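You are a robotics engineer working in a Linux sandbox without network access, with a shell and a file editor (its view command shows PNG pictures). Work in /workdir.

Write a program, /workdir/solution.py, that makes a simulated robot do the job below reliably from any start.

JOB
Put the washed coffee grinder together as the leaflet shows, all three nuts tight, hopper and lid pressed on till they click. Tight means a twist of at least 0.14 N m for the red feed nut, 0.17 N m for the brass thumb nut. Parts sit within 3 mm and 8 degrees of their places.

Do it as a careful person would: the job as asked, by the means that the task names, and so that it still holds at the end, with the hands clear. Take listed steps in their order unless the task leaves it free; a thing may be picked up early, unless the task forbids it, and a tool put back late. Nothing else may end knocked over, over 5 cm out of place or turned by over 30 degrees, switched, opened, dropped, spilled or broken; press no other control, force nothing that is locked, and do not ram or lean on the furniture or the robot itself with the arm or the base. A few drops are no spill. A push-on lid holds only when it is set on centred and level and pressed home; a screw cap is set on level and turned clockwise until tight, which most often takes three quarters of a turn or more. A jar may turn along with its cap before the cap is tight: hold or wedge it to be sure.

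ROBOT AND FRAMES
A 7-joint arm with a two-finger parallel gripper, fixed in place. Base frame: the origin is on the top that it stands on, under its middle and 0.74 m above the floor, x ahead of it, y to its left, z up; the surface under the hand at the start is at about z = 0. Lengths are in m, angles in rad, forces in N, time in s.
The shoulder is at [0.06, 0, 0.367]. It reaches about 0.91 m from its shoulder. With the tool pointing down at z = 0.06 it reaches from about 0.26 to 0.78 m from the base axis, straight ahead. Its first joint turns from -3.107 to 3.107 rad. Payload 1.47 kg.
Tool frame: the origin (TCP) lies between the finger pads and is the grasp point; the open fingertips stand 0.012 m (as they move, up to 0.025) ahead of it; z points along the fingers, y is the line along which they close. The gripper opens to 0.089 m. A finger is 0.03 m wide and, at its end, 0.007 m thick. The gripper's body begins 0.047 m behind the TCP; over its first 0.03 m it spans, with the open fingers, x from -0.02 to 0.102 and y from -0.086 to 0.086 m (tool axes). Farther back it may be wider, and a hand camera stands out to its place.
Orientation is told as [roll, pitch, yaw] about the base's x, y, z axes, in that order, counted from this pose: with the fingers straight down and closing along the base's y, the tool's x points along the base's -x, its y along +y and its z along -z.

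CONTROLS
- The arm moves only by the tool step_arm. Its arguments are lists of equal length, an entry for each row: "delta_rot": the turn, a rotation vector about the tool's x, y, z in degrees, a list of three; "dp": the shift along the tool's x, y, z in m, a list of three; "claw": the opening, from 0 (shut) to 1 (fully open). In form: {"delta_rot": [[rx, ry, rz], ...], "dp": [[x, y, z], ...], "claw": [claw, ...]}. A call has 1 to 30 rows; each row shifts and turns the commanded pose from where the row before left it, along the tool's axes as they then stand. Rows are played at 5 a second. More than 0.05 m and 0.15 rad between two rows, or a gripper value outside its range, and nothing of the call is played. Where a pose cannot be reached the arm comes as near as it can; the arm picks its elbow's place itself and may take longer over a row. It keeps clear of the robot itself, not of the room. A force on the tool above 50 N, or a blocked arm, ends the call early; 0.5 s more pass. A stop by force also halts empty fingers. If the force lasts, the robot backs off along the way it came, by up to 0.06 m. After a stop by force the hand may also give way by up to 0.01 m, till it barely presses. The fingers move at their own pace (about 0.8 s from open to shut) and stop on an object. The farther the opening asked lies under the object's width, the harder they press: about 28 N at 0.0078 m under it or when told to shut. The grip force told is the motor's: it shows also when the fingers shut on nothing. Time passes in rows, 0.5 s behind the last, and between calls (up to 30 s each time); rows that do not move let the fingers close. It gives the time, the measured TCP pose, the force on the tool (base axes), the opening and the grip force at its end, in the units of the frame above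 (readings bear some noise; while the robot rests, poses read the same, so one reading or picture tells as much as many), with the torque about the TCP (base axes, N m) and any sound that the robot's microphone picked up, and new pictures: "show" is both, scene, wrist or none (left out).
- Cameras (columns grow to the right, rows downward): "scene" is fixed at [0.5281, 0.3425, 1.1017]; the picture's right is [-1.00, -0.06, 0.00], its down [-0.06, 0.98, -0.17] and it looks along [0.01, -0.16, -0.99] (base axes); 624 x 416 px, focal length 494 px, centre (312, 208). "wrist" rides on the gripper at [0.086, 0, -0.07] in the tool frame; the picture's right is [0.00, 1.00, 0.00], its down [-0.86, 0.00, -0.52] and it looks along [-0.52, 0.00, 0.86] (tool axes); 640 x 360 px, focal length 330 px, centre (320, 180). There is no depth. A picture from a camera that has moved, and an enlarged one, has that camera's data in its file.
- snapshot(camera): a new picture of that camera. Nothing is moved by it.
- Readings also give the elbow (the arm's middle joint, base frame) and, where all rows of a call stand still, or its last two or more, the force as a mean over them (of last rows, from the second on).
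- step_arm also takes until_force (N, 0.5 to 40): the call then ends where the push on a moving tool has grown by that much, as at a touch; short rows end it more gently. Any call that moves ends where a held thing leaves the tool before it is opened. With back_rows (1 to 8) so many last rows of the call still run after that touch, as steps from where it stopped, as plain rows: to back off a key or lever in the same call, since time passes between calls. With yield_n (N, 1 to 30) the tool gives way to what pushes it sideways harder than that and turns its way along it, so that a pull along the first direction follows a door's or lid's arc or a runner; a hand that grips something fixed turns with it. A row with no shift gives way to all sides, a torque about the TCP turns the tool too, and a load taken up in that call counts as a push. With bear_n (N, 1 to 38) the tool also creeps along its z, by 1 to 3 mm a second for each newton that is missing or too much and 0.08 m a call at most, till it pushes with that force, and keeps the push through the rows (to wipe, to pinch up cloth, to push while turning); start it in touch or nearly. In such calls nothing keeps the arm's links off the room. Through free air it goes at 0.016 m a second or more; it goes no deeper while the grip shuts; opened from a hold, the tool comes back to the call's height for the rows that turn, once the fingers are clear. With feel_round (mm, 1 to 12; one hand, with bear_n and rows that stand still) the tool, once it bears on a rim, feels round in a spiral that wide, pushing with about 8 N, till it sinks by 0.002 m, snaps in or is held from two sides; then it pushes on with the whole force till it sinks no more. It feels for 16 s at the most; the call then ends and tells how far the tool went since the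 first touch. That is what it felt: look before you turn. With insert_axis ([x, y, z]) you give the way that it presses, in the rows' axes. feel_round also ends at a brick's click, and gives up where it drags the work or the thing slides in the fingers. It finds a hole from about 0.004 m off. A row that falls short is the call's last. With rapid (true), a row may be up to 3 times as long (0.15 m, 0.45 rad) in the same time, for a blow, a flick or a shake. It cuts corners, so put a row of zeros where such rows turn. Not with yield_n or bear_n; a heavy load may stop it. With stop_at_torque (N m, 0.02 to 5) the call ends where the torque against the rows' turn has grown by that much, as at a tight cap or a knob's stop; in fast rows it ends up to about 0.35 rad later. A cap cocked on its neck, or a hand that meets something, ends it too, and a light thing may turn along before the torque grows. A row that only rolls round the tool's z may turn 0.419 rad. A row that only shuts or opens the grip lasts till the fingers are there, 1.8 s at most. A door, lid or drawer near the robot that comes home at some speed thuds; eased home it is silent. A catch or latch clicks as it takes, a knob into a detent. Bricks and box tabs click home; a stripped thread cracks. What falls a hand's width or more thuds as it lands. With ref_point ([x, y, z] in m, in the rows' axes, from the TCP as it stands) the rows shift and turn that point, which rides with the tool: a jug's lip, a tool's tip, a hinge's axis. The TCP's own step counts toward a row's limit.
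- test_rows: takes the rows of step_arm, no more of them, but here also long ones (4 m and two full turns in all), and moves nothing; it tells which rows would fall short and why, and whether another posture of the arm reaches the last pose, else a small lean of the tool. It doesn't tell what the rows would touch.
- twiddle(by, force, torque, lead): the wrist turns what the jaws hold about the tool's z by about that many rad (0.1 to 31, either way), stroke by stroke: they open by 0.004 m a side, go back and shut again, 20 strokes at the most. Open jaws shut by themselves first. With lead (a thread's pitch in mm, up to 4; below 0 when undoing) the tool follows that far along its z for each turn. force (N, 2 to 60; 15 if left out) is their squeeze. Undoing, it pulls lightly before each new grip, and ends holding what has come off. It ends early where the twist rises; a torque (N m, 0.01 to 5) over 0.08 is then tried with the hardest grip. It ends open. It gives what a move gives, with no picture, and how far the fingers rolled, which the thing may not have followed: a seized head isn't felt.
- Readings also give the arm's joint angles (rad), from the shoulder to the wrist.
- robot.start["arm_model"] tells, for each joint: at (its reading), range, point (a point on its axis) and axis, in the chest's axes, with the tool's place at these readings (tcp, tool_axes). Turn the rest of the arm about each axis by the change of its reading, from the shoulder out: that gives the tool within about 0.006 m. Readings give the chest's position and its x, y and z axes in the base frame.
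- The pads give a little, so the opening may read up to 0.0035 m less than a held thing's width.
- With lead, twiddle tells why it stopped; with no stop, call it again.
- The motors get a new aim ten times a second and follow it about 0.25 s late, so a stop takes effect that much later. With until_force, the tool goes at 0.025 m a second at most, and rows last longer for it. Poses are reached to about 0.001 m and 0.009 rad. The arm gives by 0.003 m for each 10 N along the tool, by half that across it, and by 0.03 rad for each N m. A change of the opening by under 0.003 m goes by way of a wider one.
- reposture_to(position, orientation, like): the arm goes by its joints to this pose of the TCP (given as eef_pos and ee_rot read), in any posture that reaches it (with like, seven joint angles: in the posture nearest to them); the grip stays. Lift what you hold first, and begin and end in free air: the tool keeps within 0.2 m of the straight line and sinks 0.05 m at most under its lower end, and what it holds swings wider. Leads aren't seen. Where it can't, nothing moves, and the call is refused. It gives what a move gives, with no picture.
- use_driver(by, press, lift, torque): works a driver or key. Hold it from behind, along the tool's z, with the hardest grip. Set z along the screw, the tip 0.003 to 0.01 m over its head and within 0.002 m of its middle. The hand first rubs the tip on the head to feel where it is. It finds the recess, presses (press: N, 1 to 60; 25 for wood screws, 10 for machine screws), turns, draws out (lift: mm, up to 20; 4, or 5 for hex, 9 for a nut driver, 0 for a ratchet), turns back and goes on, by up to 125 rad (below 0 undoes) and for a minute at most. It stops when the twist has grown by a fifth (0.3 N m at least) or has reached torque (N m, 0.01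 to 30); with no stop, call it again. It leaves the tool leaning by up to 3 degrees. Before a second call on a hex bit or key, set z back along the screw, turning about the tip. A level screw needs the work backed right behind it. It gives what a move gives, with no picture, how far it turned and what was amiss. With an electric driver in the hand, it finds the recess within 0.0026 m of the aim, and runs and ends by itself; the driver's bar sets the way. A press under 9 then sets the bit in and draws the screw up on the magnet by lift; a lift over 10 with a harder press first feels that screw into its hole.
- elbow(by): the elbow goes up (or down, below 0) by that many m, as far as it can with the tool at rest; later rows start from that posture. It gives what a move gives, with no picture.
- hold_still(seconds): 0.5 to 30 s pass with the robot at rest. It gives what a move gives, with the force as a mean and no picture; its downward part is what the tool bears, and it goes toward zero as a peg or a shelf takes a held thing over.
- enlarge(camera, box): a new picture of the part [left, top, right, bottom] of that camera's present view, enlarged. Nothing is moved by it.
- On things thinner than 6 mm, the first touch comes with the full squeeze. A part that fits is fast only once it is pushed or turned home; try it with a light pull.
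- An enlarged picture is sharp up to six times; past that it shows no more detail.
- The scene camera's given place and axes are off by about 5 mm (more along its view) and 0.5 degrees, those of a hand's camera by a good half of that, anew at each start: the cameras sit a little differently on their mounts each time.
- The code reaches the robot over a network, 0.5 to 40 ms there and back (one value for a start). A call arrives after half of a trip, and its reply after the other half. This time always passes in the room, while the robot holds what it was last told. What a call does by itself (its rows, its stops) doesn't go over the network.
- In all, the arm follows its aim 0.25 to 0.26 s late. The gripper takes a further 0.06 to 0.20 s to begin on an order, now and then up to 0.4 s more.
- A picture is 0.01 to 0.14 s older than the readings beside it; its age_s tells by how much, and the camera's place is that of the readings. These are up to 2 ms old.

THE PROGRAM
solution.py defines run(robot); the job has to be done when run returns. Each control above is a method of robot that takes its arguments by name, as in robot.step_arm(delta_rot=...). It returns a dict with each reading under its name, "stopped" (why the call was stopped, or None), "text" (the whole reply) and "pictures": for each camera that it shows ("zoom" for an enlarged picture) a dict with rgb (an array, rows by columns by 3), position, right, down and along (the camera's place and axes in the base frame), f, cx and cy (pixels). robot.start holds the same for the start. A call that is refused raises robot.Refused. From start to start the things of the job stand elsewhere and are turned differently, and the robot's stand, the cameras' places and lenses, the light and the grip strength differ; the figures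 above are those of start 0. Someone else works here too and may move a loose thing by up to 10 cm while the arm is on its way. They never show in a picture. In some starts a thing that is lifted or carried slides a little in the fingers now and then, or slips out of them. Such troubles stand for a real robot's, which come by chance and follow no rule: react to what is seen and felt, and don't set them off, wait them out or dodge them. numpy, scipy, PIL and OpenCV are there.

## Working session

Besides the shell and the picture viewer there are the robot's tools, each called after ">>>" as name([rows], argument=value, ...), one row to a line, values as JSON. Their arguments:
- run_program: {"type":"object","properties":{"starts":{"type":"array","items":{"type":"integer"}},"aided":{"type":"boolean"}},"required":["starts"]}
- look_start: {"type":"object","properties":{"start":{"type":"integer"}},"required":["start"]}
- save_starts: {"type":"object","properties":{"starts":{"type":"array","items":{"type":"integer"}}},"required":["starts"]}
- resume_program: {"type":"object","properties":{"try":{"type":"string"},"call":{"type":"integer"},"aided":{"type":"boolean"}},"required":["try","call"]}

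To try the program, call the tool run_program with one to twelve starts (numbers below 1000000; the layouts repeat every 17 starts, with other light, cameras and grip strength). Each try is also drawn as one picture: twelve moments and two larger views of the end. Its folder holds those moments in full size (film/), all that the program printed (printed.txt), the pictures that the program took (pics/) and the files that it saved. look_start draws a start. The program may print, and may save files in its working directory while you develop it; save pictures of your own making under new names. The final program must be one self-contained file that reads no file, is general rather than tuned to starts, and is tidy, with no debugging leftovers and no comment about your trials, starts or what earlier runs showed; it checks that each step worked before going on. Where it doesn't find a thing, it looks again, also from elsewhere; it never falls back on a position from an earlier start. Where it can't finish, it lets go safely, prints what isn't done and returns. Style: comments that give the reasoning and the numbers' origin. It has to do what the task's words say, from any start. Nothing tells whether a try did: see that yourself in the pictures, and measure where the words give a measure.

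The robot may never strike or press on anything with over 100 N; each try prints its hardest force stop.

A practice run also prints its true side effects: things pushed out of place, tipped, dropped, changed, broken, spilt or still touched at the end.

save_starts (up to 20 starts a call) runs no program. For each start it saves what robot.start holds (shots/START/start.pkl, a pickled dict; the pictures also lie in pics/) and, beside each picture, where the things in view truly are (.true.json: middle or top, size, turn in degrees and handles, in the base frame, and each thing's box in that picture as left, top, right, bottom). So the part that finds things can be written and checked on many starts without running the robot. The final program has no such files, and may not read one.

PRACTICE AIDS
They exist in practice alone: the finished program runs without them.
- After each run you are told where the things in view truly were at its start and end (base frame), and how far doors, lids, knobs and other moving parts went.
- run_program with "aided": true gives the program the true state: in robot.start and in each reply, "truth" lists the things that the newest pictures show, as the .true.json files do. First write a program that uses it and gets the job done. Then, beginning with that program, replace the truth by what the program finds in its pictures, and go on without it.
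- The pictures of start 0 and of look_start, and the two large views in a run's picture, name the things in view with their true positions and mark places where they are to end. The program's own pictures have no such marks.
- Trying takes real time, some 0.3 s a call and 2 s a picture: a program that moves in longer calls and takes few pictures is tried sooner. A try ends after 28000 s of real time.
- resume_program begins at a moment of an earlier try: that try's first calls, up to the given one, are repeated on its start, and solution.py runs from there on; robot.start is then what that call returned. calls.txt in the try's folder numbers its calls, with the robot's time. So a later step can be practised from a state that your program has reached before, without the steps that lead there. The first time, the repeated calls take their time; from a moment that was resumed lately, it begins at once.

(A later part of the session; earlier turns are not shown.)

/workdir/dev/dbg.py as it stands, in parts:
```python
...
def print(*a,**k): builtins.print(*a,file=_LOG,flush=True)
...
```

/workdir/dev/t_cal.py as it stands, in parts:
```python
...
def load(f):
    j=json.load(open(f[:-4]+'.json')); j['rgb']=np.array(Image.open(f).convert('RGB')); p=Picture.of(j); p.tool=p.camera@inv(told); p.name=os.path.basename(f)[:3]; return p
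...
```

```bash
cd /workdir; cat src/g_scan.py src/e_sight.py; cat dev/dbg.py
```

```text
# ---------------------------------------------------------------- finding

def blur(image, sigma):
    return cv2.GaussianBlur(image.astype(np.float32), (0, 0), sigma)


def disc(radius):
    return cv2.getStructuringElement(cv2.MORPH_ELLIPSE, (2 * radius + 1,) * 2)


def table_colour(tint):
    """The table is the big blue thing: its log colour, and the pixels like it."""
    blue, bright = tint[..., 2] - tint[..., 0], tint.mean(-1)
    bluish = (blue > 0.17) & (bright > np.log(55))
    if bluish.mean() < 0.02:
        raise Trouble("no table in the picture")
    colour = np.median(tint[bluish], axis=0)
    like = (np.abs(blue - colour[2] + colour[0]) < 0.22) & (np.abs(bright - colour.mean()) < 0.55)
    return colour, like & (blue > 0.1)


class TopView(Picture):
    """A picture redrawn as if its camera looked straight down, with a
    millimetre of the table to each pixel, and what is bare table in it."""
    WAYS = 8  # edge directions told apart
    MARGIN = 40  # the farthest that a search slides, in pixels

    def __init__(self, source):
        _, like = table_colour(np.log(blur(source.rgb, 1) + 10))
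        like = cv2.morphologyEx(like.astype(np.uint8), cv2.MORPH_OPEN, disc(3))
        ground = source.on_level(np.argwhere(like)[::7, ::-1])[:, :2]
        lo = np.maximum(ground.min(0) - 0.04, [-0.4, -1.0])
        hi = np.minimum(ground.max(0) + 0.04, [1.05, 1.0])
        if (hi - lo).min() < 0.05:
            raise Trouble("no table in the picture")
        x, y = np.meshgrid(np.arange(lo[0], hi[0], MM), np.arange(hi[1], lo[1], -MM))
        uv = source.pixels(np.dstack([x, y, 0 * x])).astype(np.float32)
        rgb = cv2.remap(source.rgb, uv, None, cv2.INTER_LINEAR, borderMode=cv2.BORDER_REPLICATE)
        eye = source.eye
        super().__init__(rgb, pose(eye, HAND_DOWN), eye[2] / MM,
                         ((eye[0] - lo[0]) / MM, (hi[1] - eye[1]) / MM))
        self.source = source
        self.valid = source.shows(uv, 1) & (cv2.remap(source.hidden, uv, None, 0) == 0)
        self.find_edges()
        self.find_table()

    def find_edges(self):
        dx, dy = (cv2.Sobel(self.smooth, cv2.CV_32F, *d) / 8 for d in ((1, 0), (0, 1)))
        xx, yy, xy = (dx * dx).sum(2), (dy * dy).sum(2), (dx * dy).sum(2)
        self.slope = np.sqrt(xx + yy)
        across = np.arctan2(2 * xy, xx - yy) / 2
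        ridge = self.slope >= 0.97 * blur(self.slope, 1.2)
        strength = np.clip((self.slope - 1.5) / 4, 0, 1) * ridge * self.valid
        self.edge_maps = np.stack([
            (100 * blur(strength * (np.abs(wrap(across - k * np.pi / self.WAYS, np.pi)) < 0.4),
                        0.6)).astype(np.uint8) for k in range(self.WAYS)])
        self.edge_maps = np.pad(self.edge_maps, [(0,), (self.MARGIN,), (self.MARGIN,)])

    def find_table(self):
        tint = np.log(blur(self.rgb, 0.8) + 10)
        _, like = table_colour(np.where(self.valid[..., None], tint, 0))
        like &= self.valid & (self.slope < 4)
        # The light varies over the table, so compare with the table close by.
        small = cv2.resize(np.dstack([tint * like[..., None], like]), None, fx=0.125, fy=0.125,
                           interpolation=cv2.INTER_AREA)
        small = blur(small, 3) + 0.01 * blur(small, 15) + 1e-6 * small.mean((0, 1))
        self.tint = tint - cv2.resize(small[..., :3] / small[..., 3:], tuple(self.size))
        bright = self.tint.mean(2)
        hue = np.linalg.norm(self.tint - bright[..., None], axis=2)
        bare = like & (hue < 0.1) & (bright > -0.35) & (bright < 0.25)
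        self.bare = cv2.morphologyEx(bare.astype(np.uint8), cv2.MORPH_OPEN, disc(2)) > 0
        # The table is the hull of its large bare patches.
        _, label, stats, _ = cv2.connectedComponentsWithStats(self.bare.astype(np.uint8))
        area = np.r_[0, stats[1:, cv2.CC_STAT_AREA]]
        self.table = np.zeros(bare.shape, np.uint8)
        if area.max() > 0:
            hull = cv2.convexHull(cv2.findNonZero((area > area.max() / 8)[label].astype(np.uint8)))
            cv2.fillConvexPoly(self.table, hull, 1)
        self.table = (self.table > 0) & self.valid
        # Rings show the table through their middle; 50 mm across at the most.
        self.covered = self.table & (area < 2200)[label]

    def spots(self):
        """Middles and radii of the round patches that cover the table and
        have some bare table round them, largest first."""
        depth = cv2.distanceTransform(self.covered.astype(np.uint8), cv2.DIST_L2, 5)
        peaks = np.argwhere((depth >= cv2.dilate(depth, disc(4))) & (depth > 5) & (depth < 95))
        circle = np.c_[np.cos(np.arange(0, WHOLE, 0.1)), np.sin(np.arange(0, WHOLE, 0.1))]
        found = []
        for v, u in sorted(peaks.tolist(), key=lambda p: -depth[p[0], p[1]]):
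            ring = np.clip((u, v) + (1.3 * depth[v, u] + 10) * circle, 0, self.size - 1).astype(int)
            if (self.bare[ring[:, 1], ring[:, 0]].mean() > 0.15
                    and all(np.hypot(u - a, v - b) > 0.8 * r for a, b, r in found)):
                found.append((u, v, depth[v, u]))
        return found

    def slide(self, shape, T, reach):
        """The best shift of up to reach pixels for the shape's edges, and its worth."""
        points, uv, tangent = self.trace(T, shape.sketch(apply(inv(T), self.eye)))
        if len(uv) < 12:
            return 0.0, T
        way = np.round(np.arctan2(tangent[:, 0], -tangent[:, 1]) * self.WAYS / np.pi).astype(int)
        windows = np.lib.stride_tricks.sliding_window_view(
            self.edge_maps, (2 * reach + 1,) * 2, axis=(1, 2))
        u, v = (np.round(uv).astype(int) + self.MARGIN - reach).T
        worth = windows[way % self.WAYS, v, u].sum(0, dtype=np.uint16) / len(uv)
        row, col = np.unravel_index(worth.argmax(), worth.shape)
        lifted = 1 - points[:, 2].mean() / self.eye[2]  # what is nearer the eye moves faster
        return worth.max() / 100, shifted(T, np.array([col - reach, reach - row, 0]) * MM * lifted)

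    def wipe(self, known):
        """Takes out the edges that the known (shape, pose) pairs explain."""
        explained = np.zeros(self.edge_maps.shape[1:], np.uint8)
        for one in known:
            others = [other for other in known if other is not one]
            _, uv, _ = self.trace(one[1], unblocked_edges(*one, self.eye, others))
            u, v = np.round(uv).astype(int).T + self.MARGIN
            explained[v, u] = 1
        self.edge_maps *= cv2.dilate(explained, disc(2)) == 0

    def outline(self, shape, T):
        """A window of the picture and the shape's silhouette in it."""
        uv = self.pixels(apply(T, shape.points))
        lo = np.clip(uv.min(0) - 11, 0, self.size - 1).astype(int)
        hi = np.clip(uv.max(0) + 11, lo + 1, self.size).astype(int)
        return np.s_[lo[1]:hi[1], lo[0]:hi[0]], self.silhouette(shape, T, lo, hi - lo)

    def judge(self, shape, T, hue):
        """From 0 to 1: how well the silhouette is covered, how bare a band
        round it is, and how near the hue inside is to the given one."""
        window, mask = self.outline(shape, T)
        band = cv2.dilate(mask, disc(9)) > cv2.dilate(mask, disc(4))
        inside = (mask > 0) & ~self.bare[window]
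        if not inside.any() or not band.any():
            return 0.0
        table = self.table[window]
        covered = (self.covered[window] | ~table)[mask > 0].mean()
        bare = (self.bare[window] + 0.6 * ~table)[band].mean()
        red, green, blue = np.median(self.tint[window][inside], axis=0)
        off = np.abs(np.array([red - blue, red - green]) - hue) / (0.3 * hue + [0.15, 0.07])
        # Glare bleaches metal, so a wrong hue counts for a third at the most.
        return covered ** 2 * min(bare / 0.7, 1) ** 0.5 * (1 - np.clip(off.max() - 1, 0, 1) / 3)

    def try_kind(self, kind, rest, u, v):
        """How well the kind, resting that way, explains the spot, and in which pose."""
        shape = kind.shape
        weight = apply(rest, shape.weight)
        middle = self.on_level((u, v), weight[2])
        period = kind.period if abs(rest[2, 2]) > 0.99 else WHOLE
        yaws = np.arange(0, period + 1e-6, np.clip(3 * MM / shape.radius, 0.05, 0.2))
        reach = int(4 + 0.55 * min(kind.core / MM, 45))
        rest = shifted(rest, -weight * [1, 1, 0])
        worth, T = max((self.slide(shape, flat(*middle[:2], yaw) @ rest, reach) for yaw in yaws),
                       key=lambda tried: tried[0])
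        if worth < 0.25:
            return 0.0, T
        give = [3 * MM, 3 * MM, 0, 0, 0, 0.1 * (period > 0)]
        T, share, _ = fit(shape, T, [self.source], give, reach=2 * MM)
        # A thing cut off by the picture's border is no sure find.
        whole = self.source.shows(self.source.pixels(apply(T, shape.points))).mean()
        return share * min(worth / 0.45, 1) * whole * self.judge(shape, T, kind.hue), T

    def claim(self, taken, shape, T):
        """Marks the silhouette as taken, unless it largely is already."""
        window, mask = self.outline(shape, T)
        if not mask.any() or taken[window][mask > 0].mean() > 0.35:
            return False
        taken[window] |= mask > 0
        return True

    def find(self, kinds, known=(), within=None, fallen=False):
        """The things of these kinds, as (score, kind, pose), best first. What
        the known (shape, pose) pairs explain is passed over, and with within =
        (pose, distance) so is all that lies farther from there. Unless they
        may have fallen, the things are taken to stand upright."""
        taken, found = np.zeros(self.bare.shape, bool), []
        for shape, T in known:
            window, mask = self.outline(shape, T)
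            taken[window] |= mask > 0
        sure = taken.copy()
        for u, v, radius in self.spots():
            if sure[v, u] or within and apart(pose(self.on_level((u, v))), within[0]) > within[1]:
                continue
            for kind in kinds:
                least, most = (0.2 if fallen else 0.5) * kind.core, 1.4 * kind.core + 7 * MM
                if not least < radius * MM < most:
                    continue
                for rest in kind.rests if fallen else kind.rests[:1]:
                    score, T = self.try_kind(kind, rest, u, v)
                    if score > 0.42:
                        found.append((score, kind, T))
                    if score > 0.72:
                        self.claim(sure, kind.shape, T)
        found.sort(key=lambda one: -one[0])
        return [one for one in found if self.claim(taken, one[1].shape, one[2])]

    def find_leaflet(self):
        """A score from 0 to 1 and the leaflet's pose. It is a large pale patch,
        and any long straight side of such a patch may be its lower edge."""
        red, _, blue = np.moveaxis(self.tint, 2, 0)
        pale = self.covered & (self.tint.mean(2) > -0.3) & (blue < red - 0.1)
        pale = cv2.morphologyEx(pale.astype(np.uint8), cv2.MORPH_CLOSE, disc(3))
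        contours, _ = cv2.findContours(pale, cv2.RETR_EXTERNAL, cv2.CHAIN_APPROX_SIMPLE)
        best, give = (0.0, None), [0.01, 0.01, 0, 0, 0, 0.03]
        for hull in (cv2.convexHull(c) for c in contours if cv2.contourArea(c) > 15000):
            patch = (cv2.fillConvexPoly(np.zeros_like(pale), hull, 1) > 0) & self.table
            corners = self.on_level(cv2.approxPolyDP(hull, 4, True)[:, 0].astype(float))
            for a, b in zip(corners, np.roll(corners, 1, 0)):
                heading = np.arctan2(*(b - a)[1::-1])
                for end, turn, side in [(a, 0, 1), (b, 0, -1), (a, HALF, -1), (b, HALF, 1)]:
                    T = flat(*end[:2], heading + turn) @ flat(side * 0.21, 0.0965)
                    if norm(b - a) > 0.08 and self.overlap(T, patch) > 0.6:
                        T, share, _ = fit(LEAFLET, T, [self], give, reach=6 * MM)
                        best = max(best, (share ** 0.5 * self.overlap(T, patch) ** 3, T),
                                   key=lambda one: one[0])
        return best

    def overlap(self, T, patch):
        """How nearly a leaflet at T makes that patch. Its lower edge must be well
        in view, with the table before it."""
        before = self.pixels(apply(T, np.linspace((-0.2, -0.115, 0), (0.2, -0.115, 0), 40)))
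        u, v = before[self.shows(before)].astype(int).T
        face = (self.silhouette(LEAFLET, T) > 0) & self.table
        return (face & patch).sum() / (face | patch).sum() * (self.bare[v, u].sum() > 12)


def sunk(shape, T, known):
    """The share of the shape that would lie inside the known (shape, pose) pairs."""
    body = apply(T, shape.points[::1 + len(shape.points) // 100])
    return sum(other.contains(apply(inv(place), body) / MM).mean() for other, place in known)


def search(kind, pictures, known, frame, lo, hi):
    """Poses at which the pictures may show a part that lies any way within a box,
    among the known (shape, pose) pairs, as (worth, pose), best first. The best of many
    chance poses are varied less and less, while the views have to agree more and more."""
    shape, views = kind.shape, [TopView(picture) for picture in pictures]
    middle = pose(shape.weight)
    for view in views:
        view.wipe(known)

    def tried(T, reach):
        worth, T = views[0].slide(shape, T, 2 * reach)
        worth = np.mean([worth] + [view.slide(shape, T, reach)[0] for view in views[1:]])
        return worth * max(1 - sunk(shape, T, known), 0) ** (12 / (reach + 2)), T

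    def varied(T, shift, turn):
        return T @ middle @ nudge(CHANCE.normal(0, [shift] * 3 + [turn] * 3)) @ inv(middle)

    def anywhere():
        rest = kind.rests[CHANCE.integers(len(kind.rests)) * CHANCE.integers(2)]
        x, y, z = CHANCE.uniform(lo, hi)
        return varied(frame @ flat(x, y, CHANCE.uniform(0, WHOLE), z) @ rest, 0, 0.25)

    found = [tried(anywhere(), 10) for _ in range(3000)]
    for count, reach in ((100, 6), (60, 4), (30, 2), (15, 1), (8, 0)):
        found = [tried(T, reach) for _, T in sorted(found, key=lambda one: -one[0])[:count]]
        spread = (reach + 1) * MM
        for _ in range(1200 // count):
            found = [max(one, tried(varied(one[1], spread, 0.7 * spread / shape.radius), reach),
                         key=lambda one: one[0]) for one in found]
    return sorted(found, key=lambda one: -one[0])


# --------------------------------------------------------------- pictures

class Picture:
    """Pixels, and the pose of the camera (x right, y down, z along) that took them."""

    def __init__(self, rgb, camera, f, centre):
        self.rgb, self.camera, self.f, self.centre = rgb, camera, f, np.array(centre)
        self.size = np.array(rgb.shape[1::-1])
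        self.in_front = []  # (shape, pose) of the fingers, where they are in view
        self.hidden = np.zeros(rgb.shape[:2], np.uint8)  # where the robot itself shows
        # The root evens out the grain between dark and bright parts.
        self.smooth = cv2.GaussianBlur(16 * np.sqrt(rgb.astype(np.float32) + 4), (0, 0), 0.7)

    @classmethod
    def of(cls, shot):
        u, _, vt = np.linalg.svd(np.array([shot["right"], shot["down"], shot["along"]]).T)
        return cls(shot["rgb"], pose(shot["position"], u @ vt), shot["f"],
                   (shot["cx"] - 0.5, shot["cy"] - 0.5))

    @property
    def eye(self):
        return self.camera[:3, 3]

    def pixels(self, points):
        p = apply(inv(self.camera), points)
        return self.centre + self.f * p[..., :2] / np.maximum(p[..., 2:], 1e-3)

    def rays(self, uv):
        """Lines of sight, in the camera's axes."""
        uv = (np.asarray(uv) - self.centre) / self.f
        return np.concatenate([uv, np.ones_like(uv[..., :1])], -1)

    def on_level(self, uv, z=0.0):
        rays = self.rays(uv) @ self.camera[:3, :3].T
        return self.eye + rays * (z - self.eye[2]) / np.minimum(rays[..., 2:], -1e-3)

    def shows(self, uv, border=3):
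        return ((uv > border) & (uv < self.size - 1 - border)).all(-1)

    def silhouette(self, shape, T, corner=(0, 0), size=None):
        """A mask of the shape, for the whole picture or a window of it."""
        mask = np.zeros((self.size if size is None else size)[::-1], np.uint8)
        for lump in shape.lumps:
            corners = np.round(self.pixels(apply(T, lump)) - corner).astype(np.int32)
            cv2.fillConvexPoly(mask, cv2.convexHull(corners), 1)
        return mask

    def nearest_edges(self, uv, across, reach):
        """For each pixel, how far across the best colour step lies, and its strength."""
        t = np.arange(-reach - 1, reach + 1.01, 0.5)
        profile = 0
        for aside in (-1.5, 0, 1.5):
            xy = (uv + aside * across[:, ::-1] * [1, -1])[:, None] + t[:, None] * across[:, None]
            profile += cv2.remap(self.smooth, xy.astype(np.float32), None, cv2.INTER_LINEAR,
                                 borderMode=cv2.BORDER_REPLICATE) / 3
        step, t = np.linalg.norm(profile[:, 2:] - profile[:, :-2], axis=2), t[2:-2]
        before, here, after = step[:, :-2], step[:, 1:-1], step[:, 2:]
        # Among clear steps the nearer one wins.
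        worth = np.minimum(here, 30) * np.exp(-(t / reach) ** 2) * (here >= before) * (here > after)
        pick = np.arange(len(uv)), worth.argmax(1)
        a, b, c = before[pick], here[pick], after[pick]
        offset = t[pick[1]] + 0.25 * (a - c) / np.minimum(a - 2 * b + c, -1e-6)
        found = worth[pick] > 0
        return np.where(found, offset, 0), np.where(found, b, 0)

    def trace(self, T, edges):
        """For edges of a thing at T: the places, pixels and pixel directions
        of those in view."""
        points = apply(T, edges[0])
        uv = self.pixels(points)
        tangent = self.pixels(points + 0.1 * MM * edges[1] @ T[:3, :3].T) - uv
        length = np.linalg.norm(tangent, axis=1)
        keep = self.shows(uv)
        keep &= length > 0.1 * length[keep].max(initial=0)  # not those seen end on
        return points[keep], uv[keep], tangent[keep] / length[keep, None]


def unblocked_edges(shape, T, eye, blockers):
    points, along = shape.edges(apply(inv(T), eye))
    keep = np.ones(len(points), bool)
    for other, place in blockers:
        keep &= ~other.hides(apply(inv(place) @ T, points), apply(inv(place), eye))
    return points[keep], along[keep]


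def nudge(p):
    return pose(p[:3], rot(p[3:]))


def fit(shape, T, pictures, give, frame=None, blockers=(), reach=1.5 * MM, camera_give=None):
    """Moves the shape till its edges lie on those in the pictures.

    give is how far T may be off: three shifts and three turns, in the axes of
    frame. With camera_give the cameras are corrected too, all alike. Returns
    the pose, the share of its edges that were found, and the cameras' nudge."""
    frame = pose(T[:3, 3]) if frame is None else frame
    give = np.maximum(np.r_[give, np.zeros(6) if camera_give is None else camera_give], 1e-7)
    p, place = np.zeros(12), T
    models = [unblocked_edges(shape, T, picture.eye, [*blockers, *picture.in_front])
              for picture in pictures]
    for span in reach * np.array([1, 0.7, 0.5, 0.3, 0.3]):
        rows, seen = [], 0
        for picture, edges in zip(pictures, models):
            # Nudging the camera is the same as nudging the scene the other way.
            camera = picture.camera
            back = camera @ inv(nudge(p[6:])) @ inv(camera)
            points, uv, tangent = picture.trace(back @ place, edges)
            if len(points) < 12:
                continue
            pixel = norm(points.mean(0) - picture.eye) / picture.f
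            across = tangent[:, ::-1] * [1, -1]
            offset, strength = picture.nearest_edges(uv, across, max(span / pixel, 1.5))
            # Each edge found fixes a plane through the eye that the point must lie in.
            target = uv + offset[:, None] * across
            normal = np.cross(picture.rays(target), picture.rays(target + tangent))
            normal /= np.linalg.norm(normal, axis=1, keepdims=True)
            local = apply(inv(camera), points)
            in_frame = apply(inv(frame), points)
            normal_f = normal @ (inv(frame) @ camera)[:3, :3].T
            J = np.hstack([normal_f, np.cross(in_frame, normal_f),
                           -normal, -np.cross(local, normal)])
            # Neighbouring points err alike: a picture counts as some 30 points,
            # each good to 0.08 mm or a quarter of a pixel.
            weight = np.clip(strength / 20, 0, 1) * (strength > 4) * 30 / len(points)
            rows.append(np.c_[J, (normal * local).sum(1), weight / max(0.08 * MM, pixel / 4) ** 2,
                              np.full(len(J), max(span / 3, 0.15 * MM, pixel / 2))])
            seen += len(points)
        if not rows:
            return T, 0.0, np.eye(4)
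        rows = np.vstack(rows)
        J, (miss, weight, scale), step = rows[:, :12] * give, rows[:, 12:].T, np.zeros(12)
        for _ in range(6):
            w = weight / (1 + ((miss + J @ step) / scale) ** 2) ** 2
            step = -np.linalg.solve(J.T @ (J * w[:, None]) + np.eye(12),
                                    J.T @ (w * miss) + p / give)
        p += step * give
        place = frame @ nudge(p[:6]) @ inv(frame) @ T
    found = (weight > 0) & (np.abs(miss + J @ step) < 2 * scale)
    return place, found.sum() / seen, nudge(p[6:])



# ---- dev only
import pickle,time,os,sys,builtins
_LOG=open('log.txt','w'); _T0=time.time()
def print(*a,**k): builtins.print(*a,file=_LOG,flush=True)
np.set_printoptions(precision=2,suppress=True,linewidth=200,legacy="1.25")
_fit=fit; _best=best_fit; _N=[0]; _Q=[0]
def P6(T): return '%s r%s'%(T[:3,3]*1e3,np.degrees(rotvec(T)))
def overlay(pic,shape,T,bl,name):
    im=cv2.resize(pic.rgb,None,fx=1.5,fy=1.5,interpolation=cv2.INTER_CUBIC); im=(255*(im/255.)**0.75).astype('u1')
    _,uv,_=pic.trace(T,unblocked_edges(shape,T,pic.eye,[*bl,*pic.in_front]))
    for u in (uv+.5)*1.5-.5: cv2.circle(im,(int(u[0]*16),int(u[1]*16)),12,(0,255,0),-1,cv2.LINE_AA,4)
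    cv2.imwrite(name,im[...,::-1],[1,88])
def _rep(who,shape,T,r,pictures,frame,blockers):
    _N[0]+=1; d=inv(frame if frame is not None else pose(T[:3,3])); D=d@r[0]@inv(T)@inv(d)
    print('   fit%d %s share %.2f delta %s'%(_N[0],who,r[1],P6(D)), 'tilt %.0f'%np.degrees(tilt_of(r[0])) if who=='examine' else '')
    for k,p in enumerate(pictures[-2:] if who in('examine','see_on_seat') else pictures[-1:]): overlay(p,shape,r[0],blockers,'fit%03d%s.jpg'%(_N[0],'b'*k))
def fit(shape,T,pictures,give,frame=None,blockers=(),*a,**k):
    r=_fit(shape,T,pictures,give,frame,blockers,*a,**k)
    who=sys._getframe(1).f_code.co_name
    if who not in('try_kind','find_leaflet','<genexpr>','measure','fit_mount','tried'): _rep(who,shape,T,r,pictures,frame,blockers)
    return r
def best_fit(shape,guesses,pictures,give,**o):
    r=_best(shape,guesses,pictures,give,**o)
    if pictures and sys._getframe(1).f_code.co_name!='fit_in_hand': _rep(sys._getframe(1).f_code.co_name,shape,guesses[0],r,pictures,o.get('frame'),o.get('blockers',()))
    return r
def st(a,tag=''):
    print('  ',tag,'t%.0f'%a.reply['time_s'],'wall %.0f'%(time.time()-_T0),'#%d'%NCALL[0],'p',a.tool[:3,3]*1e3,'err',(a.tool-a.aim)[:3,3]*1e3,'w %.1f'%(a.width*1e3),'F',np.array(a.reply['force']),'tw %.1f lean %.1f q7 %.1f'%(stance(a.tool)[3],stance(a.tool)[5],a.joints[6]))
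_note=Arm.note
KNOWN={'time_s','eef_pos','ee_rot','force','wrist_torque','width','gripper_force','joint angles','elbow','chest position','chest axes','stopped','text','pictures','truth','arm_model'}
NCALL=[0]
def note(self,r):
    x={k:v for k,v in r.items() if k not in KNOWN and 'mean' not in k and 'joints allow' not in k and 'stopped in' not in k}
    if (r.get('stopped') and 'as much as was asked' not in r['stopped']) or x: print('     > t%.1f'%r['time_s'],'z %.1f'%(r['eef_pos'][2]*1e3),'w %.1f'%(r['width']*1e3),(r.get('stopped') or '').replace('the force on the tool changed by as much as was asked; the commanded pose now lies on the row\'s line, as far along as the tool got','touch'),x or '')
    return _note(self,r)
Arm.note=note
class Counted:
    def __init__(s,r): s._r=r
    def __getattr__(s,n):
        v=getattr(s._r,n)
        if n in('start','Refused'): return v
        def f(**k): NCALL[0]+=1; return v(**k)
        return f
def _wrap(cls,name,after):
    f=getattr(cls,name)
    def g(self,*a,**k):
        r=f(self,*a,**k); after(self,r,*a); return r
    setattr(cls,name,g)
def _part(j,tag):
    a=j.arm; print('   %s t%.0f'%(tag,a.reply['time_s']),P6(inv(j.base)@a.tool@j.held.pose),'F',np.array(a.reply['force']))
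_wrap(Workplace,'survey',lambda j,r:(st(j.arm,'survey'),print('   base',P6(j.base),'parts',len(j.loose))))
_wrap(Workplace,'calibrate',lambda j,r:(st(j.arm,'calibrated'),print('   base',P6(j.base),'mount',P6(inv(j.eyes.told)@j.eyes.mount),j.eyes.scene_error*1e3)))
_lih=Handling.look_in_hand
def _l(self):
    b=self.held.pose; r=_lih(self); print('   in hand',r,'moved',P6(pose((self.held.pose-b)[:3,3],(self.held.pose@inv(b))[:3,:3]))); return r
Handling.look_in_hand=_l
_wrap(Handling,'pick',lambda j,r,*a:st(j.arm,'picked '+a[0].kind.name))
_wrap(Handling,'set_down',lambda j,r,*a:st(j.arm,'set down tilt %.0f'%np.degrees(tilt_of(j.loose[-1].pose))))
_wrap(Assembly,'bring',lambda j,r,*a:_part(j,'over'))
_wrap(Assembly,'put_on',lambda j,r,*a:st(j.arm,'put on'))
_wrap(Assembly,'tighten',lambda j,r,*a:st(j.arm,'tight'))
_init=Workplace.__init__; JOB=[]
def _i(self,robot): _init(self,Counted(robot)); JOB.append(self)
Workplace.__init__=_i
_wrap(Arm,'lower',lambda a,r,*k:JOB[0].held and JOB[0].base is not None and apart(a.tool,JOB[0].base)<.12 and _part(JOB[0],'lowered'))
_rec=Assembly.recover
def _r(self,*a): st(self.arm,'recover'); return _rec(self,*a)
Assembly.recover=_r
_wrap(Assembly,'press_home',lambda j,r,*a:st(j.arm,'pressed'))
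_wrap(Workplace,'measure_base',lambda j,r,*a:print('   base now',P6(j.base)))
_wrap(Arm,'swing_elbow',lambda a,r,s:print('   swung to %.2f: %.2f room %.0f'%(s,a.joints[2],1e3*JOB[0].arm_room([a.joints])),'err',(a.tool-_AIM[0])[:3,3]*1e3))
_se=Arm.swing_elbow; _AIM=[0]
def _s(a,s): _AIM[0]=a.aim; return _se(a,s)
Arm.swing_elbow=_s
_wrap(Workplace,'calibrate',lambda j,r:print('   wall',[(round(np.degrees(yaw_of(b.frame)),1),round(b.distance(np.zeros((1,3)))[0],3)) for b in j.walls()],'leaflet %.2f'%j.leaflet_score,P6(j.leaflet)))
_ffh=Assembly.feel_for_hole
def _f(self):
    a=self.arm; tr=[]; pl=a.play
    def play(*k,**o):
        r=pl(*k,**o); T=inv(self.base)@a.tool@self.held.pose; tr.append('(%.1f,%.1f,%.1f|%.0f,%.0f,%.0f|%.2f)'%(*T[:3,3]*1e3,*(self.base[:3,:3].T@a.force),a.torque[2])); return r
    a.play=play
    try: r=_ffh(self)
    finally: del a.play
    print('   spiral',r,len(tr),' '.join(tr)); return r
Assembly.feel_for_hole=_f
_MIN=[1.0]; _n2=Arm.note
def note2(self,r):
    _n2(self,r)
    if JOB and JOB[0].leaflet is not None and len(JOB[0].table):
        room=JOB[0].arm_room([self.joints])
        if room<min(_MIN[0]-.003,.03): _MIN[0]=room; print('   ARM ROOM %.0f'%(room*1e3),'#%d'%NCALL[0],self.joints)
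Arm.note=note2
_ma=Eyes.mask_arm
def _m(self,p):
    _ma(self,p); im=p.rgb.copy(); im[p.hidden>0,1]//=2; cv2.imwrite('mask%03d.jpg'%NCALL[0],cv2.resize(im,None,fx=.4,fy=.4,interpolation=cv2.INTER_AREA)[...,::-1])
Eyes.mask_arm=_m
_ti=Workplace.take_in
def _t(self,*a,**k):
    before={id(t):t.pose for t in self.loose}; r=_ti(self,*a,**k)
    for t in self.loose:
        if id(t) in before and apart(before[id(t)],t.pose)>.015: print('   MOVED',t.kind.name,before[id(t)][:2,3]*1e3,'->',t.pose[:2,3]*1e3,'#%d'%NCALL[0])
    return r
Workplace.take_in=_t
_ph=Assembly.press_home
def _p(self):
    a=self.arm; tr=[]; pl=a.play
    def play(*k,**o):
        h=a.heard; r=pl(*k,**o); T=inv(self.base)@a.tool; tr.append('(%.1f,%.1f,%.1f|%.1f,%.1f,%.1f%s)'%(*T[:3,3]*1e3,*(self.base[:3,:3].T@a.force),' '+a.heard if a.heard!=h else '')); return r
    a.play=play
    try: _ph(self)
    finally: del a.play; print('   press',' '.join(tr[2:]))
Assembly.press_home=_p
_ho=Handling.holds
def _h(self,held):
    r=_ho(self,held)
    if not r: print('   width %.1f for %.1f'%(self.arm.width*1e3,held.grip.width*1e3))
    return r
Handling.holds=_h
_isat=Arm.is_at
def _ia(self,goal):
    r=_isat(self,goal)
    if not r: print('   OFF #%d'%NCALL[0],(self.tool-goal)[:3,3]*1e3,'%.3f'%norm(rotvec(inv(goal)@self.tool)),'F',self.force,self.joints)
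    return r
Arm.is_at=_ia
_cu=Workplace.close_ups; _LAST=[[]]
def _c(self,*a,**k): _LAST[0]=_cu(self,*a,**k); return _LAST[0]
Workplace.close_ups=_c
_ex=Workplace.examine
def _e(self,kind,*g):
    r=_ex(self,kind,*g); T=r.pose if r else g[0]; _N[0]+=1
    print('   examined fit%d'%_N[0],kind.name,'None' if r is None else '',len(_LAST[0]),'pics',apply(T,kind.shape.weight)*1e3,'on base',apply(inv(self.base)@T,kind.shape.weight)[:2].round(3)*1e3,'tilt %.0f foot %.1f'%(np.degrees(tilt_of(T)),foot_of(kind.shape,T)*1e3),'t%.0f'%self.arm.reply['time_s'])
    for k,p in enumerate(_LAST[0]): overlay(p,kind.shape,T,self.standing(r),'fit%03d%s.jpg'%(_N[0],'b'*k))
    return r
Workplace.examine=_e
_pc=Handling.push_clear
def _pp(self,t):
    b=t.pose; _pc(self,t); st(self.arm,'PUSHED %s by %s'%(t.kind.name,(t.pose-b)[:2,3]*1e3))
Handling.push_clear=_pp
_sr=Workplace.safe_rows
def _s2(self,path):
    r=_sr(self,path)
    if r<2<len(path): print('   rows',r,'of',len(path),self.arm.joints,'room %.0f'%(1e3*self.arm_room([self.arm.joints])))
    return r
Workplace.safe_rows=_s2
_call=Arm.call
def _cl(a,control,**k):
    try: _call(a,control,**k)
    except Refusal as e: print('   REFUSED',control,a.joints,k.get('like'),e); raise
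Arm.call=_cl
```

```bash
cd /workdir; cat dev/t_kin.py dev/t_plan.py dev/t_regrasp.py dev/t_open.py; cat dev/ev.sh dev/lg.sh dev/build.sh
```

```text
"""kinematic dry run: t_kin.py seed starts..."""
import sys; _argv=sys.argv[1:]; __name__='lib'
exec(open('/workdir/dev/t_plan.py').read()); exec(open('/workdir/src/k_fit.py').read())
VERB=os.environ.get('V')
def swivel(chain,q):
    F=chain.frames(q); el=apply(F[2],chain.points[3]); wr=apply(F[4],chain.points[5])
    w=wr-SHOULDER; w/=norm(w); u=el-SHOULDER; u-=w*(u@w); up=UP-w*w[2]
    return np.arctan2(np.cross(up,u)@w,up@u)
class Fake:
    class Refused(Exception): pass
    def __init__(s,start):
        s.start=start; s.chain=Chain(start); s.q=np.array(start['joint angles']); s.w=.089; s.trace=[]; s.n=0; s.rep=0
        s.T=pose(start['eef_pos'],Rotation.from_euler('xyz',start['ee_rot']).as_matrix()@ZERO_TURN)
    def reply(s,**k):
        return dict(eef_pos=s.T[:3,3],ee_rot=Rotation.from_matrix(s.T[:3,:3]@ZERO_TURN).as_euler('xyz'),width=s.w,force=[0,0,0],wrist_torque=[0,0,0],**{'joint angles':s.q},**k)
    def hold_still(s,seconds): return s.reply()
    def test_rows(s,**k): return {}
    def step_arm(s,delta_rot,dp,claw,**k):
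        s.n+=1
        for r,d,c in zip(delta_rot,dp,claw):
            T=s.T@pose(d,rot(np.radians(r))); q=s.chain.solve(T,s.q,True); s.w=c*.089
            if q is None: print('   SHORT',s.q[:4]) if s.q[3]>.6 else 0; return s.reply(stopped='short')
            if abs(q[2])>1 and s.rep: print("   BIG",s.q,q,stance(T),[f.function for f in __import__("inspect").stack()[2:7]])
            s.T,s.q=T,q; s.trace.append(q)
        return s.reply()
    def reposture_to(s,position,orientation,like):
        s.rep+=1; q=np.array(like)
        if s.rep>1 and abs(q[2]-s.q[2])*abs(np.sin(q[1]))<.012: q=s.q
        pass; s.trace+=list(np.linspace(s.q,q,5)[1:]) if s.rep>1 else []; s.q=q
        s.T=pose(position,Rotation.from_euler('xyz',orientation).as_matrix()@ZERO_TURN); return s.reply()
class Dry(Assembly):
    def take_in(s,*a,**k): pass
    def measure(s,t): return True
    def holds(s,h): return True
    def see_in_hand(s): pass
    def fit_in_hand(s,*a): return s.held.pose,1
    def base_stayed(s): return True
    def see_on_seat(s,kind,place):
        if RNG.random()<.15: s.close_ups(apply(s.base@place,kind.shape.weight),.04)
        return s.base@place
    def guess_mount(s,p): pass
    def fit_mount(s,p,r): return 1
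    def find_base(s):
        for _ in itertools.islice(s.viewpoints(s.base[:3,3]+.15*UP,.3),1): pass
    def fit_base(s,p,g,reach=0): return g,1
    def slide_on(s,place): s.arm.move(s.goal_for(place),step=.01); return RNG.random()>.25
    def tighten(s): s.go(hand(apply(s.base@s.fitted[-1].pose,(0,0,.06)),stance(s.base)[0]))
    def latch(s,shape): s.go(hand(apply(s.base,(0,0,.262)),stance(s.base)[0]))
    def examine(s,kind,T,*o):
        s.close_ups(apply(T,kind.shape.weight),.06); t=Thing(kind,flat(*T[:2,3],yaw_of(T))); s.loose.append(t); return t
    def put_down(s,z,steady): s.arm.lower=lambda z_,**k:s.arm.move(at_height(s.arm.aim,z)); super().put_down(z,steady); del s.arm.lower
    def go(s,goal,**k):
        q0=s.arm.joints; r0=s.arm.robot.rep; super().go(goal,**k)
        if VERB: print('    go',stance(goal),q0[:4],'->',s.arm.joints[:4],'psi %.2f'%swivel(s.arm.chain,s.arm.joints),'rep',s.arm.robot.rep-r0)
def dry(sn,seed):
    global RNG; RNG=np.random.default_rng(seed*100+sn)
    w=world(sn); r=Fake(w.arm.robot.start); j=Dry(r); j.eyes.hand_view=lambda *a:None; j.look_for=lambda k:1/0
    for k in ('loose','base','leaflet','table','lengthwise'): setattr(j,k,getattr(w,k))
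    if seed:
        for t in j.loose: t.pose=t.pose@flat(*RNG.normal(0,.004,2),RNG.uniform(-3,3)*(t.kind.shape not in(CARRIER,PLATE)))
    t0=time.time(); j.unfold(); r.trace=[]; j.measure_mount(); out=[]; worst=(1,'')
    for kind in STEPS:
        for seat in kind.seats:
            if not any(t.kind is kind for t in j.loose): j.fitted.append(Thing(kind,seat)); out.append('missing '+kind.name); continue
            if VERB: print('  ',kind.name)
            k=len(r.trace)
            try: j.fit_part(kind,seat)
            except Trouble as t: out.append('FAIL %s'%t); j.held=None; j.fitted.append(Thing(kind,seat))
            last=j.fitted.pop()
            if r.trace[k:]: worst=min(worst,(j.arm_room(r.trace[k::2]) if kind.shape not in() else 1,kind.name))
            j.fitted.append(last)
    j.leave(); Q=np.array(r.trace); psi=np.array([swivel(r.chain,q) for q in Q[::2]])
    print(sn,seed,'q3max %.2f psimax %.2f q2min %.2f room %.0f(%s) rep %d calls %d %.0fs'%(abs(Q[:,2]).max(),abs(psi).max(),Q[:,1].min(),worst[0]*1e3,worst[1],r.rep,r.n,time.time()-t0),'; '.join(out),flush=True)
for sn in map(int,_argv[1:]): dry(sn,int(_argv[0]))
import sys; exec(open('/workdir/dev/common.py').read())
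for f in ('f_room','h_eyes','i_job','j_build'): exec(open(f'/workdir/src/{f}.py').read())
class R: pass
def world(s):
    r=R(); r.start=pickle.load(open(f'/workdir/shots/{s}/start.pkl','rb')); j=Handling(r)
    tr=truth(s)
    for t in json.load(open(f'/workdir/shots/{s}/pics/000_wrist.true.json'))['things']:
        if not any(n==t['name'] and np.hypot(x-t['centre'][0],y-t['centre'][1])<.03 for n,x,y,_ in tr): tr.append((t['name'],t['centre'][0],t['centre'][1],t['yaw']))
    for n,x,y,yaw in tr:
        T=flat(x,y,np.radians(yaw))
        if n=='leaflet': j.leaflet=T
        elif n=='grinder base': j.base=T@flat(0,.0015)
        else: j.loose.append(Thing([k for k in STEPS if k.name==n][0],T))
    P=mosaic(s)[0] if s in STARTS else Picture.of(r.start['pictures']['scene'])
    V=TopView(P); j.note_table(V); j.V=V
    if j.leaflet is None: j.leaflet=V.find_leaflet()[1] if s!=12 else flat(.319,-.532,2.304)
    return j
if __name__=='__main__':
  for s in map(int,sys.argv[1:]):
    j=world(s); out=[]; t0=time.time(); n=len(j.loose)
    for kind in STEPS:
        for seat in kind.seats:
            ts=[t for t in j.loose if t.kind is kind]
            if ts:
                t=ts[0]; rr=stance(t.pose@pose(axes=HAND_DOWN))[1]
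                r=next(j.grasps(t,seat),None)
                if r is None: out.append('FAIL '+kind.name+'(r%.2f)'%rr)
                elif r[2]>=0 or stance(r[0])[5]**2>1e-4: out.append('%s%s(r%.2f lean %.1f tw %.1f)'%('RELAY '*(r[2]>=0),kind.name.split()[-1],rr,stance(r[0])[5],stance(r[0])[3]))
                j.loose.remove(t)
            j.fitted.append(Thing(kind,seat))
    print(s,[(round(np.degrees(yaw_of(b.frame)),1),round(b.distance(np.zeros((1,3)))[0],3)) for b in j.walls()],'%.0fs'%(time.time()-t0),', '.join(out),flush=True)
import sys; _argv=sys.argv[1:]; __name__='lib'
exec(open('/workdir/dev/t_plan.py').read())
rng=np.random.default_rng(0)
for s in map(int,_argv):
    j=world(s); out=[]; t0=time.time()
    for kind in STEPS:
        for seat in kind.seats:
            ts=[t for t in j.loose if t.kind is kind]
            if ts: j.loose.remove(ts[0])
            for dz in (0.002,kind.entry*.7):
                t=Thing(kind,j.base@seat@pose((*rng.normal(0,.0004,2),dz),rot(np.r_[rng.normal(0,.012,2),0]))); j.loose.append(t)
                r=next(j.grasps(t,seat),None); j.loose.remove(t)
                if r is None or r[2]>=0: out.append('%s %s+%.0f'%('FAIL' if r is None else 'relay',kind.name.split()[-1],dz*1e3))
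            j.fitted.append(Thing(kind,seat))
    print(s,'%.0fs'%(time.time()-t0),', '.join(out),flush=True)
import sys; _argv=sys.argv[1:]; __name__='lib'
exec(open('/workdir/dev/t_plan.py').read())
j=world(4); j.loose=[]; print(j.base[:2,3])
for kind in STEPS:
    if _argv and kind.name not in _argv: continue
    for rest in kind.rests[1:]:
        out=[]
        for yaw in np.arange(0,WHOLE-.01,WHOLE/8):
            t=Thing(kind,flat(.53,-.02,yaw)@rest); j.loose=[t]
            r=next(j.grasps(t,kind.seats[0]),None)
            out.append('  --' if r is None else '%4.0f'%np.degrees(r[2]))
        print('%-18s tilt %3.0f'%(kind.name,np.degrees(tilt_of(rest))),''.join(out),flush=True)
#!/bin/bash
# events of runs
for d in "$@"; do echo "== $d  spirals $(grep -c spiral $d/log.txt) tight $(grep -c 'torque asked' $d/log.txt) sounds $(grep -o "heard': '[a-z, ]*" $d/log.txt | cut -c10- | tr '\n' ';')"; dev/lg.sh $d 140 | grep -v "spiral True\|base now\|^   survey\|^   wall\|^   base \|calibrated\|swung\|^   press\|heard\|recover\|set down tilt 0\|is assembled"; done
#!/bin/bash
# condensed log
grep -v "fit_mount\|hardest press\|stops so far\|^   fit[0-9]\|^   lowered\|^   over\|^   put on\|^fitted\|^   picked\|^   tight\|fingers rolled" $1/log.txt | awk '/in hand True/{split($0,a,/[][]/); n=split(a[2],v," "); m=0; for(i=1;i<=n;i++){x=v[i]<0?-v[i]:v[i]; if(x>m)m=x}; if(m<0.8)next} {print}' | cut -c1-${2:-170}
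#!/bin/bash
# usage: build.sh extra_files...   -> solution.py
cd /workdir; cat "$@" > solution.py; python3 -m py_compile solution.py && wc -l solution.py
```

```bash
cd /workdir; grep -h -E "OFF|ARM ROOM -|fell short|swung to .*: 1\.|REFUSED" runs/038_start{3,4,9,11,14}/log.txt | cut -c1-220 | head -50
```

```text
   swung to 0.25: 1.02 room 157 err [-0.04 -1.06 -0.73]
   swung to 0.25: 1.05 room 154 err [-0.53 -0.12 -0.33]
   swung to 0.25: 1.06 room 140 err [-0.6  -0.32 -0.73]
   swung to 0.00: 1.07 room 121 err [-0.66  0.12 -0.53]
   swung to 0.00: 1.06 room 103 err [-0.11 -0.89 -1.13]
   swung to 0.00: 1.06 room 107 err [-0.45 -0.45 -0.63]
   swung to 0.00: 1.27 room 138 err [-1.48 -1.17 -1.33]
   OFF #279 [-0.09  6.66 -0.93] 0.109 F [ 0.1 -0.2  0.1] [ 0.19  1.46  1.27  0.45  1.89 -1.55 -2.99]
   OFF #279 [-0.09  6.66 -0.93] 0.109 F [ 0.1 -0.2  0.1] [ 0.19  1.46  1.27  0.45  1.89 -1.55 -2.99]
red feed nut: the hand did not get there: it fell short
   swung to 0.00: 1.27 room 137 err [ 0.   0.  -0.1]
   swung to 0.00: 1.27 room 137 err [ 0.   0.  -0.1]
   swung to 0.00: 1.27 room 137 err [ 0.   0.  -0.1]
   swung to 0.00: 1.28 room 133 err [-0.47 -0.29  0.3 ]
   swung to 0.00: 1.49 room 122 err [-2.07 -0.98  0.61]
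   swung to 0.00: 1.45 room 122 err [-1.5  -0.17  1.21]
   OFF #316 [0.82 2.64 2.32] 0.058 F [-0.7  0.4  0.6] [ 0.2   1.53  1.38  0.34  1.82 -1.67 -2.74]
   swung to 0.00: 1.27 room 116 err [-1.48 -1.06 -0.18]
   swung to 0.00: 1.29 room 104 err [-0.58  0.85  1.62]
   swung to 0.00: 1.29 room 95 err [-0.23 -0.85 -0.98]
   swung to 0.00: 1.16 room 85 err [-0.71  0.26 -1.47]
   swung to 0.00: 1.16 room 70 err [-0.24  0.46 -0.07]
   swung to 0.00: 1.16 room 56 err [ 0.2   0.35 -0.57]
   swung to 0.00: 1.16 room 39 err [-0.91  0.84 -0.16]
   swung to 0.00: 1.16 room 40 err [-0.81  0.64 -0.46]
   swung to 0.00: 1.16 room 40 err [-0.81  0.64 -0.46]
   swung to 0.00: 1.19 room 39 err [-0.51  0.74  0.7 ]
   swung to 0.00: 1.19 room 39 err [-0.51  0.74  0.3 ]
   swung to 0.00: 1.19 room 39 err [-0.51  0.84  0.4 ]
   swung to 0.00: 1.17 room 44 err [-0.37  0.18 -0.15]
   swung to 0.00: 1.16 room 50 err [-1.12  0.42  0.39]
   swung to 0.00: 1.16 room 66 err [-0.68  0.47  0.44]
   swung to 0.00: 1.16 room 81 err [-0.43  0.83 -0.21]
   swung to 0.00: 1.16 room 95 err [-0.19  0.61  0.23]
   swung to 0.00: 1.16 room 106 err [-0.34  0.59  0.28]
   swung to 0.00: 1.16 room 113 err [-0.49  0.99 -0.08]
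   swung to 0.00: 1.17 room 127 err [-0.64  0.89 -0.53]
   swung to 0.00: 1.18 room 121 err [-0.99  0.51 -0.18]
   swung to 0.00: 1.19 room 114 err [ 0.16  0.53 -0.24]
   swung to 0.00: 1.21 room 106 err [-0.09  1.07 -0.39]
   swung to 0.00: 1.21 room 106 err [ 0.01  0.97 -0.39]
   swung to 0.25: 1.21 room 106 err [ 0.01  0.97 -0.49]
   swung to 0.25: 1.27 room 103 err [-0.79  0.57  0.65]
   swung to 0.25: 1.27 room 104 err [-0.69  0.57  0.55]
   swung to 0.25: 1.24 room 111 err [-0.35  0.34  0.55]
   swung to 0.00: 1.21 room 119 err [-0.41 -0.07  0.85]
   swung to 0.00: 1.18 room 126 err [-0.45  0.52 -0.05]
   swung to 0.00: 1.16 room 131 err [-0.49  0.34 -0.35]
   swung to 0.00: 1.14 room 136 err [-0.72  0.66  0.05]
   swung to 0.00: 1.11 room 140 err [-0.34 -0.09  0.15]
```

```bash
cd /workdir; for s in 13 15; do grep -n -B4 -A6 "swung to 0.75: 1\.[67]" runs/038_start$s/log.txt | cut -c1-230 | head -24; done; python3 - <<'E'
import pickle,numpy as np
s=pickle.load(open('shots/0/start.pkl','rb')); print(np.array(s['arm_model']['range']))
E
grep -h "swung" runs/03[0-6]_*/log.txt | awk '{t=$3+0; g=$4+0; d=g-t; if(d<0)d=-d; k=sprintf("%.2f",t); n[k]++; if(d>0.15)b[k]++} END{for(k in n)print k,n[k],b[k]+0}' | sort -n
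```

```text
58-   fit29 see_on_seat share 0.33 delta [-0.45  0.31  3.95] r[-0.32  0.13  2.26] 
59-cone burr: it is not to be seen on its seat
60-   recover t268 wall 245 #212 p [ 457.8 -152.6  215.1] err [-0.1  0.   0. ] w 88.8 F [-0.4  0.   0. ] tw 1.5 lean 0.0 q7 -1.5
61-   swung to -0.75: -0.70 room 284 err [ 0.1 -0.2 -0.6]
62:   swung to 0.75: 1.74 room 157 err [-0.25 -1.08 -0.33]
63-   rows 1 of 40 [ 1.1   0.84  1.74  2.25 -0.03  1.56 -1.99] room 157
64:   swung to 0.75: 1.74 room 157 err [-0.25 -1.08 -0.33]
65-   rows 1 of 39 [ 1.1   0.84  1.74  2.25 -0.03  1.56 -1.99] room 157
66:   swung to 0.75: 1.74 room 157 err [-0.25 -1.08 -0.33]
67-   rows 1 of 38 [ 1.1   0.84  1.74  2.25 -0.03  1.56 -1.99] room 157
68-   REFUSED reposture_to [ 1.02  0.85  1.73  2.24 -0.04  1.55 -1.98] [1.0467002416882578, -0.22555676520249196, 1.4040000000000001, 2.1847267132805537, 0.5920176335889271, 1.8448651099118354, -2.7826626784564414] the robot refus
69:   swung to 0.75: 1.73 room 191 err [ 0.16 -0.34 -0.17]
70-   rows 1 of 37 [ 1.02  0.85  1.73  2.24 -0.04  1.55 -1.98] room 191
71-   REFUSED reposture_to [ 0.96  0.85  1.71  2.23 -0.05  1.55 -1.98] [1.0050370096871966, -0.12183669572271966, 1.39, 2.18432389532321, 0.542137571849586, 1.781699371173193, -2.7108342382460733] the robot refused: it found no wa
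72:   swung to 0.75: 1.71 room 225 err [-0.15 -0.18 -0.51]
73-   rows 1 of 36 [ 0.96  0.85  1.71  2.23 -0.05  1.55 -1.98] room 225
74-   REFUSED reposture_to [ 0.89  0.86  1.69  2.22 -0.07  1.54 -1.97] [0.9531683946231532, -0.04645483980062621, 1.3760000000000001, 2.180304259188775, 0.5025754940585145, 1.7364206002404274, -2.6578067091674487] the robot refuse
75:   swung to 0.75: 1.69 room 259 err [-1.64 -0.22 -3.45]
76-   rows 1 of 35 [ 0.89  0.86  1.69  2.22 -0.07  1.54 -1.97] room 259
77-   REFUSED reposture_to [ 0.8   0.87  1.69  2.21 -0.08  1.53 -1.96] [0.8787651741390732, 0.012342543317892172, 1.3786666666666667, 2.174737726951585, 0.46915657527081167, 1.700916262493302, -2.616245617122292] the robot refused
78:   swung to 0.75: 1.69 room 296 err [-0.64 -1.15 -1.99]
79-   rows 1 of 34 [ 0.8   0.87  1.69  2.21 -0.08  1.53 -1.96] room 296
80-   REFUSED reposture_to [ 0.73  0.85  1.67  2.19 -0.09  1.53 -1.97] [0.8196760603351105, 0.06372291568770382, 1.3633333333333333, 2.168126613825124, 0.43798991662922104, 1.6705107937005, -2.579725747817324] the robot refused: i
81:   swung to 0.75: 1.67 room 333 err [-1.55  0.56 -1.42]
63-   REFUSED reposture_to [-0.9  -0.94 -0.64  2.55 -0.2   1.5  -1.76] [-1.1832854335856067, -0.8097926028248712, -0.4425, 2.555502965230131, -0.04017277519084467, 1.4670215069266153, -1.9691139290843753] the robot refused: it fou
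64-   swung to -0.25: -0.64 room 49 err [ 0.41  1.01 -0.09]
65-   swung to -0.25: -0.28 room 41 err [-0.35 -0.01 -0.05]
66-   swung to -0.75: -0.74 room 195 err [ 0.1  0.4 -0.5]
67:   swung to 0.75: 1.74 room 131 err [0.  0.1 0. ]
68-   rows 1 of 42 [ 1.22  0.96  1.74  2.25 -0.11  1.55 -1.89] room 131
69:   swung to 0.75: 1.74 room 131 err [0.  0.1 0. ]
70-   rows 1 of 41 [ 1.22  0.96  1.74  2.25 -0.11  1.55 -1.89] room 131
71:   swung to 0.75: 1.74 room 131 err [0.  0.1 0. ]
72-   rows 1 of 40 [ 1.22  0.96  1.74  2.25 -0.11  1.55 -1.89] room 131
73:   swung to 0.75: 1.74 room 164 err [-0.11  0.38  1.13]
74-   rows 1 of 39 [ 1.13  0.96  1.74  2.25 -0.12  1.53 -1.87] room 164
75:   swung to 0.75: 1.74 room 200 err [-0.29  0.65  1.26]
76-   rows 1 of 38 [ 1.03  0.96  1.74  2.25 -0.13  1.51 -1.86] room 200
77:   swung to 0.75: 1.74 room 235 err [-0.51 -0.49  0.69]
78-   rows 1 of 37 [ 0.94  0.97  1.74  2.26 -0.15  1.49 -1.85] room 235
79:   swung to 0.75: 1.74 room 271 err [-0.02  0.13  0.22]
80-   rows 1 of 36 [ 0.85  0.97  1.74  2.26 -0.16  1.48 -1.83] room 271
81:   swung to 0.75: 1.74 room 308 err [0.07 0.24 0.05]
82-   rows 1 of 35 [ 0.75  0.97  1.74  2.26 -0.17  1.46 -1.81] room 308
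83:   swung to 0.75: 1.75 room 344 err [-0.33 -0.36  0.38]
84-   rows 1 of 34 [ 0.66  0.98  1.75  2.27 -0.19  1.44 -1.8 ] room 344
85:   swung to 0.75: 1.75 room 377 err [ 0.13 -0.36  0.61]
86-   rows 1 of 33 [ 0.56  0.98  1.75  2.27 -0.2   1.42 -1.78] room 377
[[-3.05433  3.05433]
 [-2.02458  2.05949]
 [-3.05433  3.05433]
 [-0.05236  3.15905]
 [-3.05433  3.05433]
 [-1.65806  3.10669]
 [-3.05433  3.05433]]
-0.75 8 1
-0.50 19 0
-0.25 39 2
0.00 93 7
0.25 90 5
0.50 23 0
0.75 15 1
```

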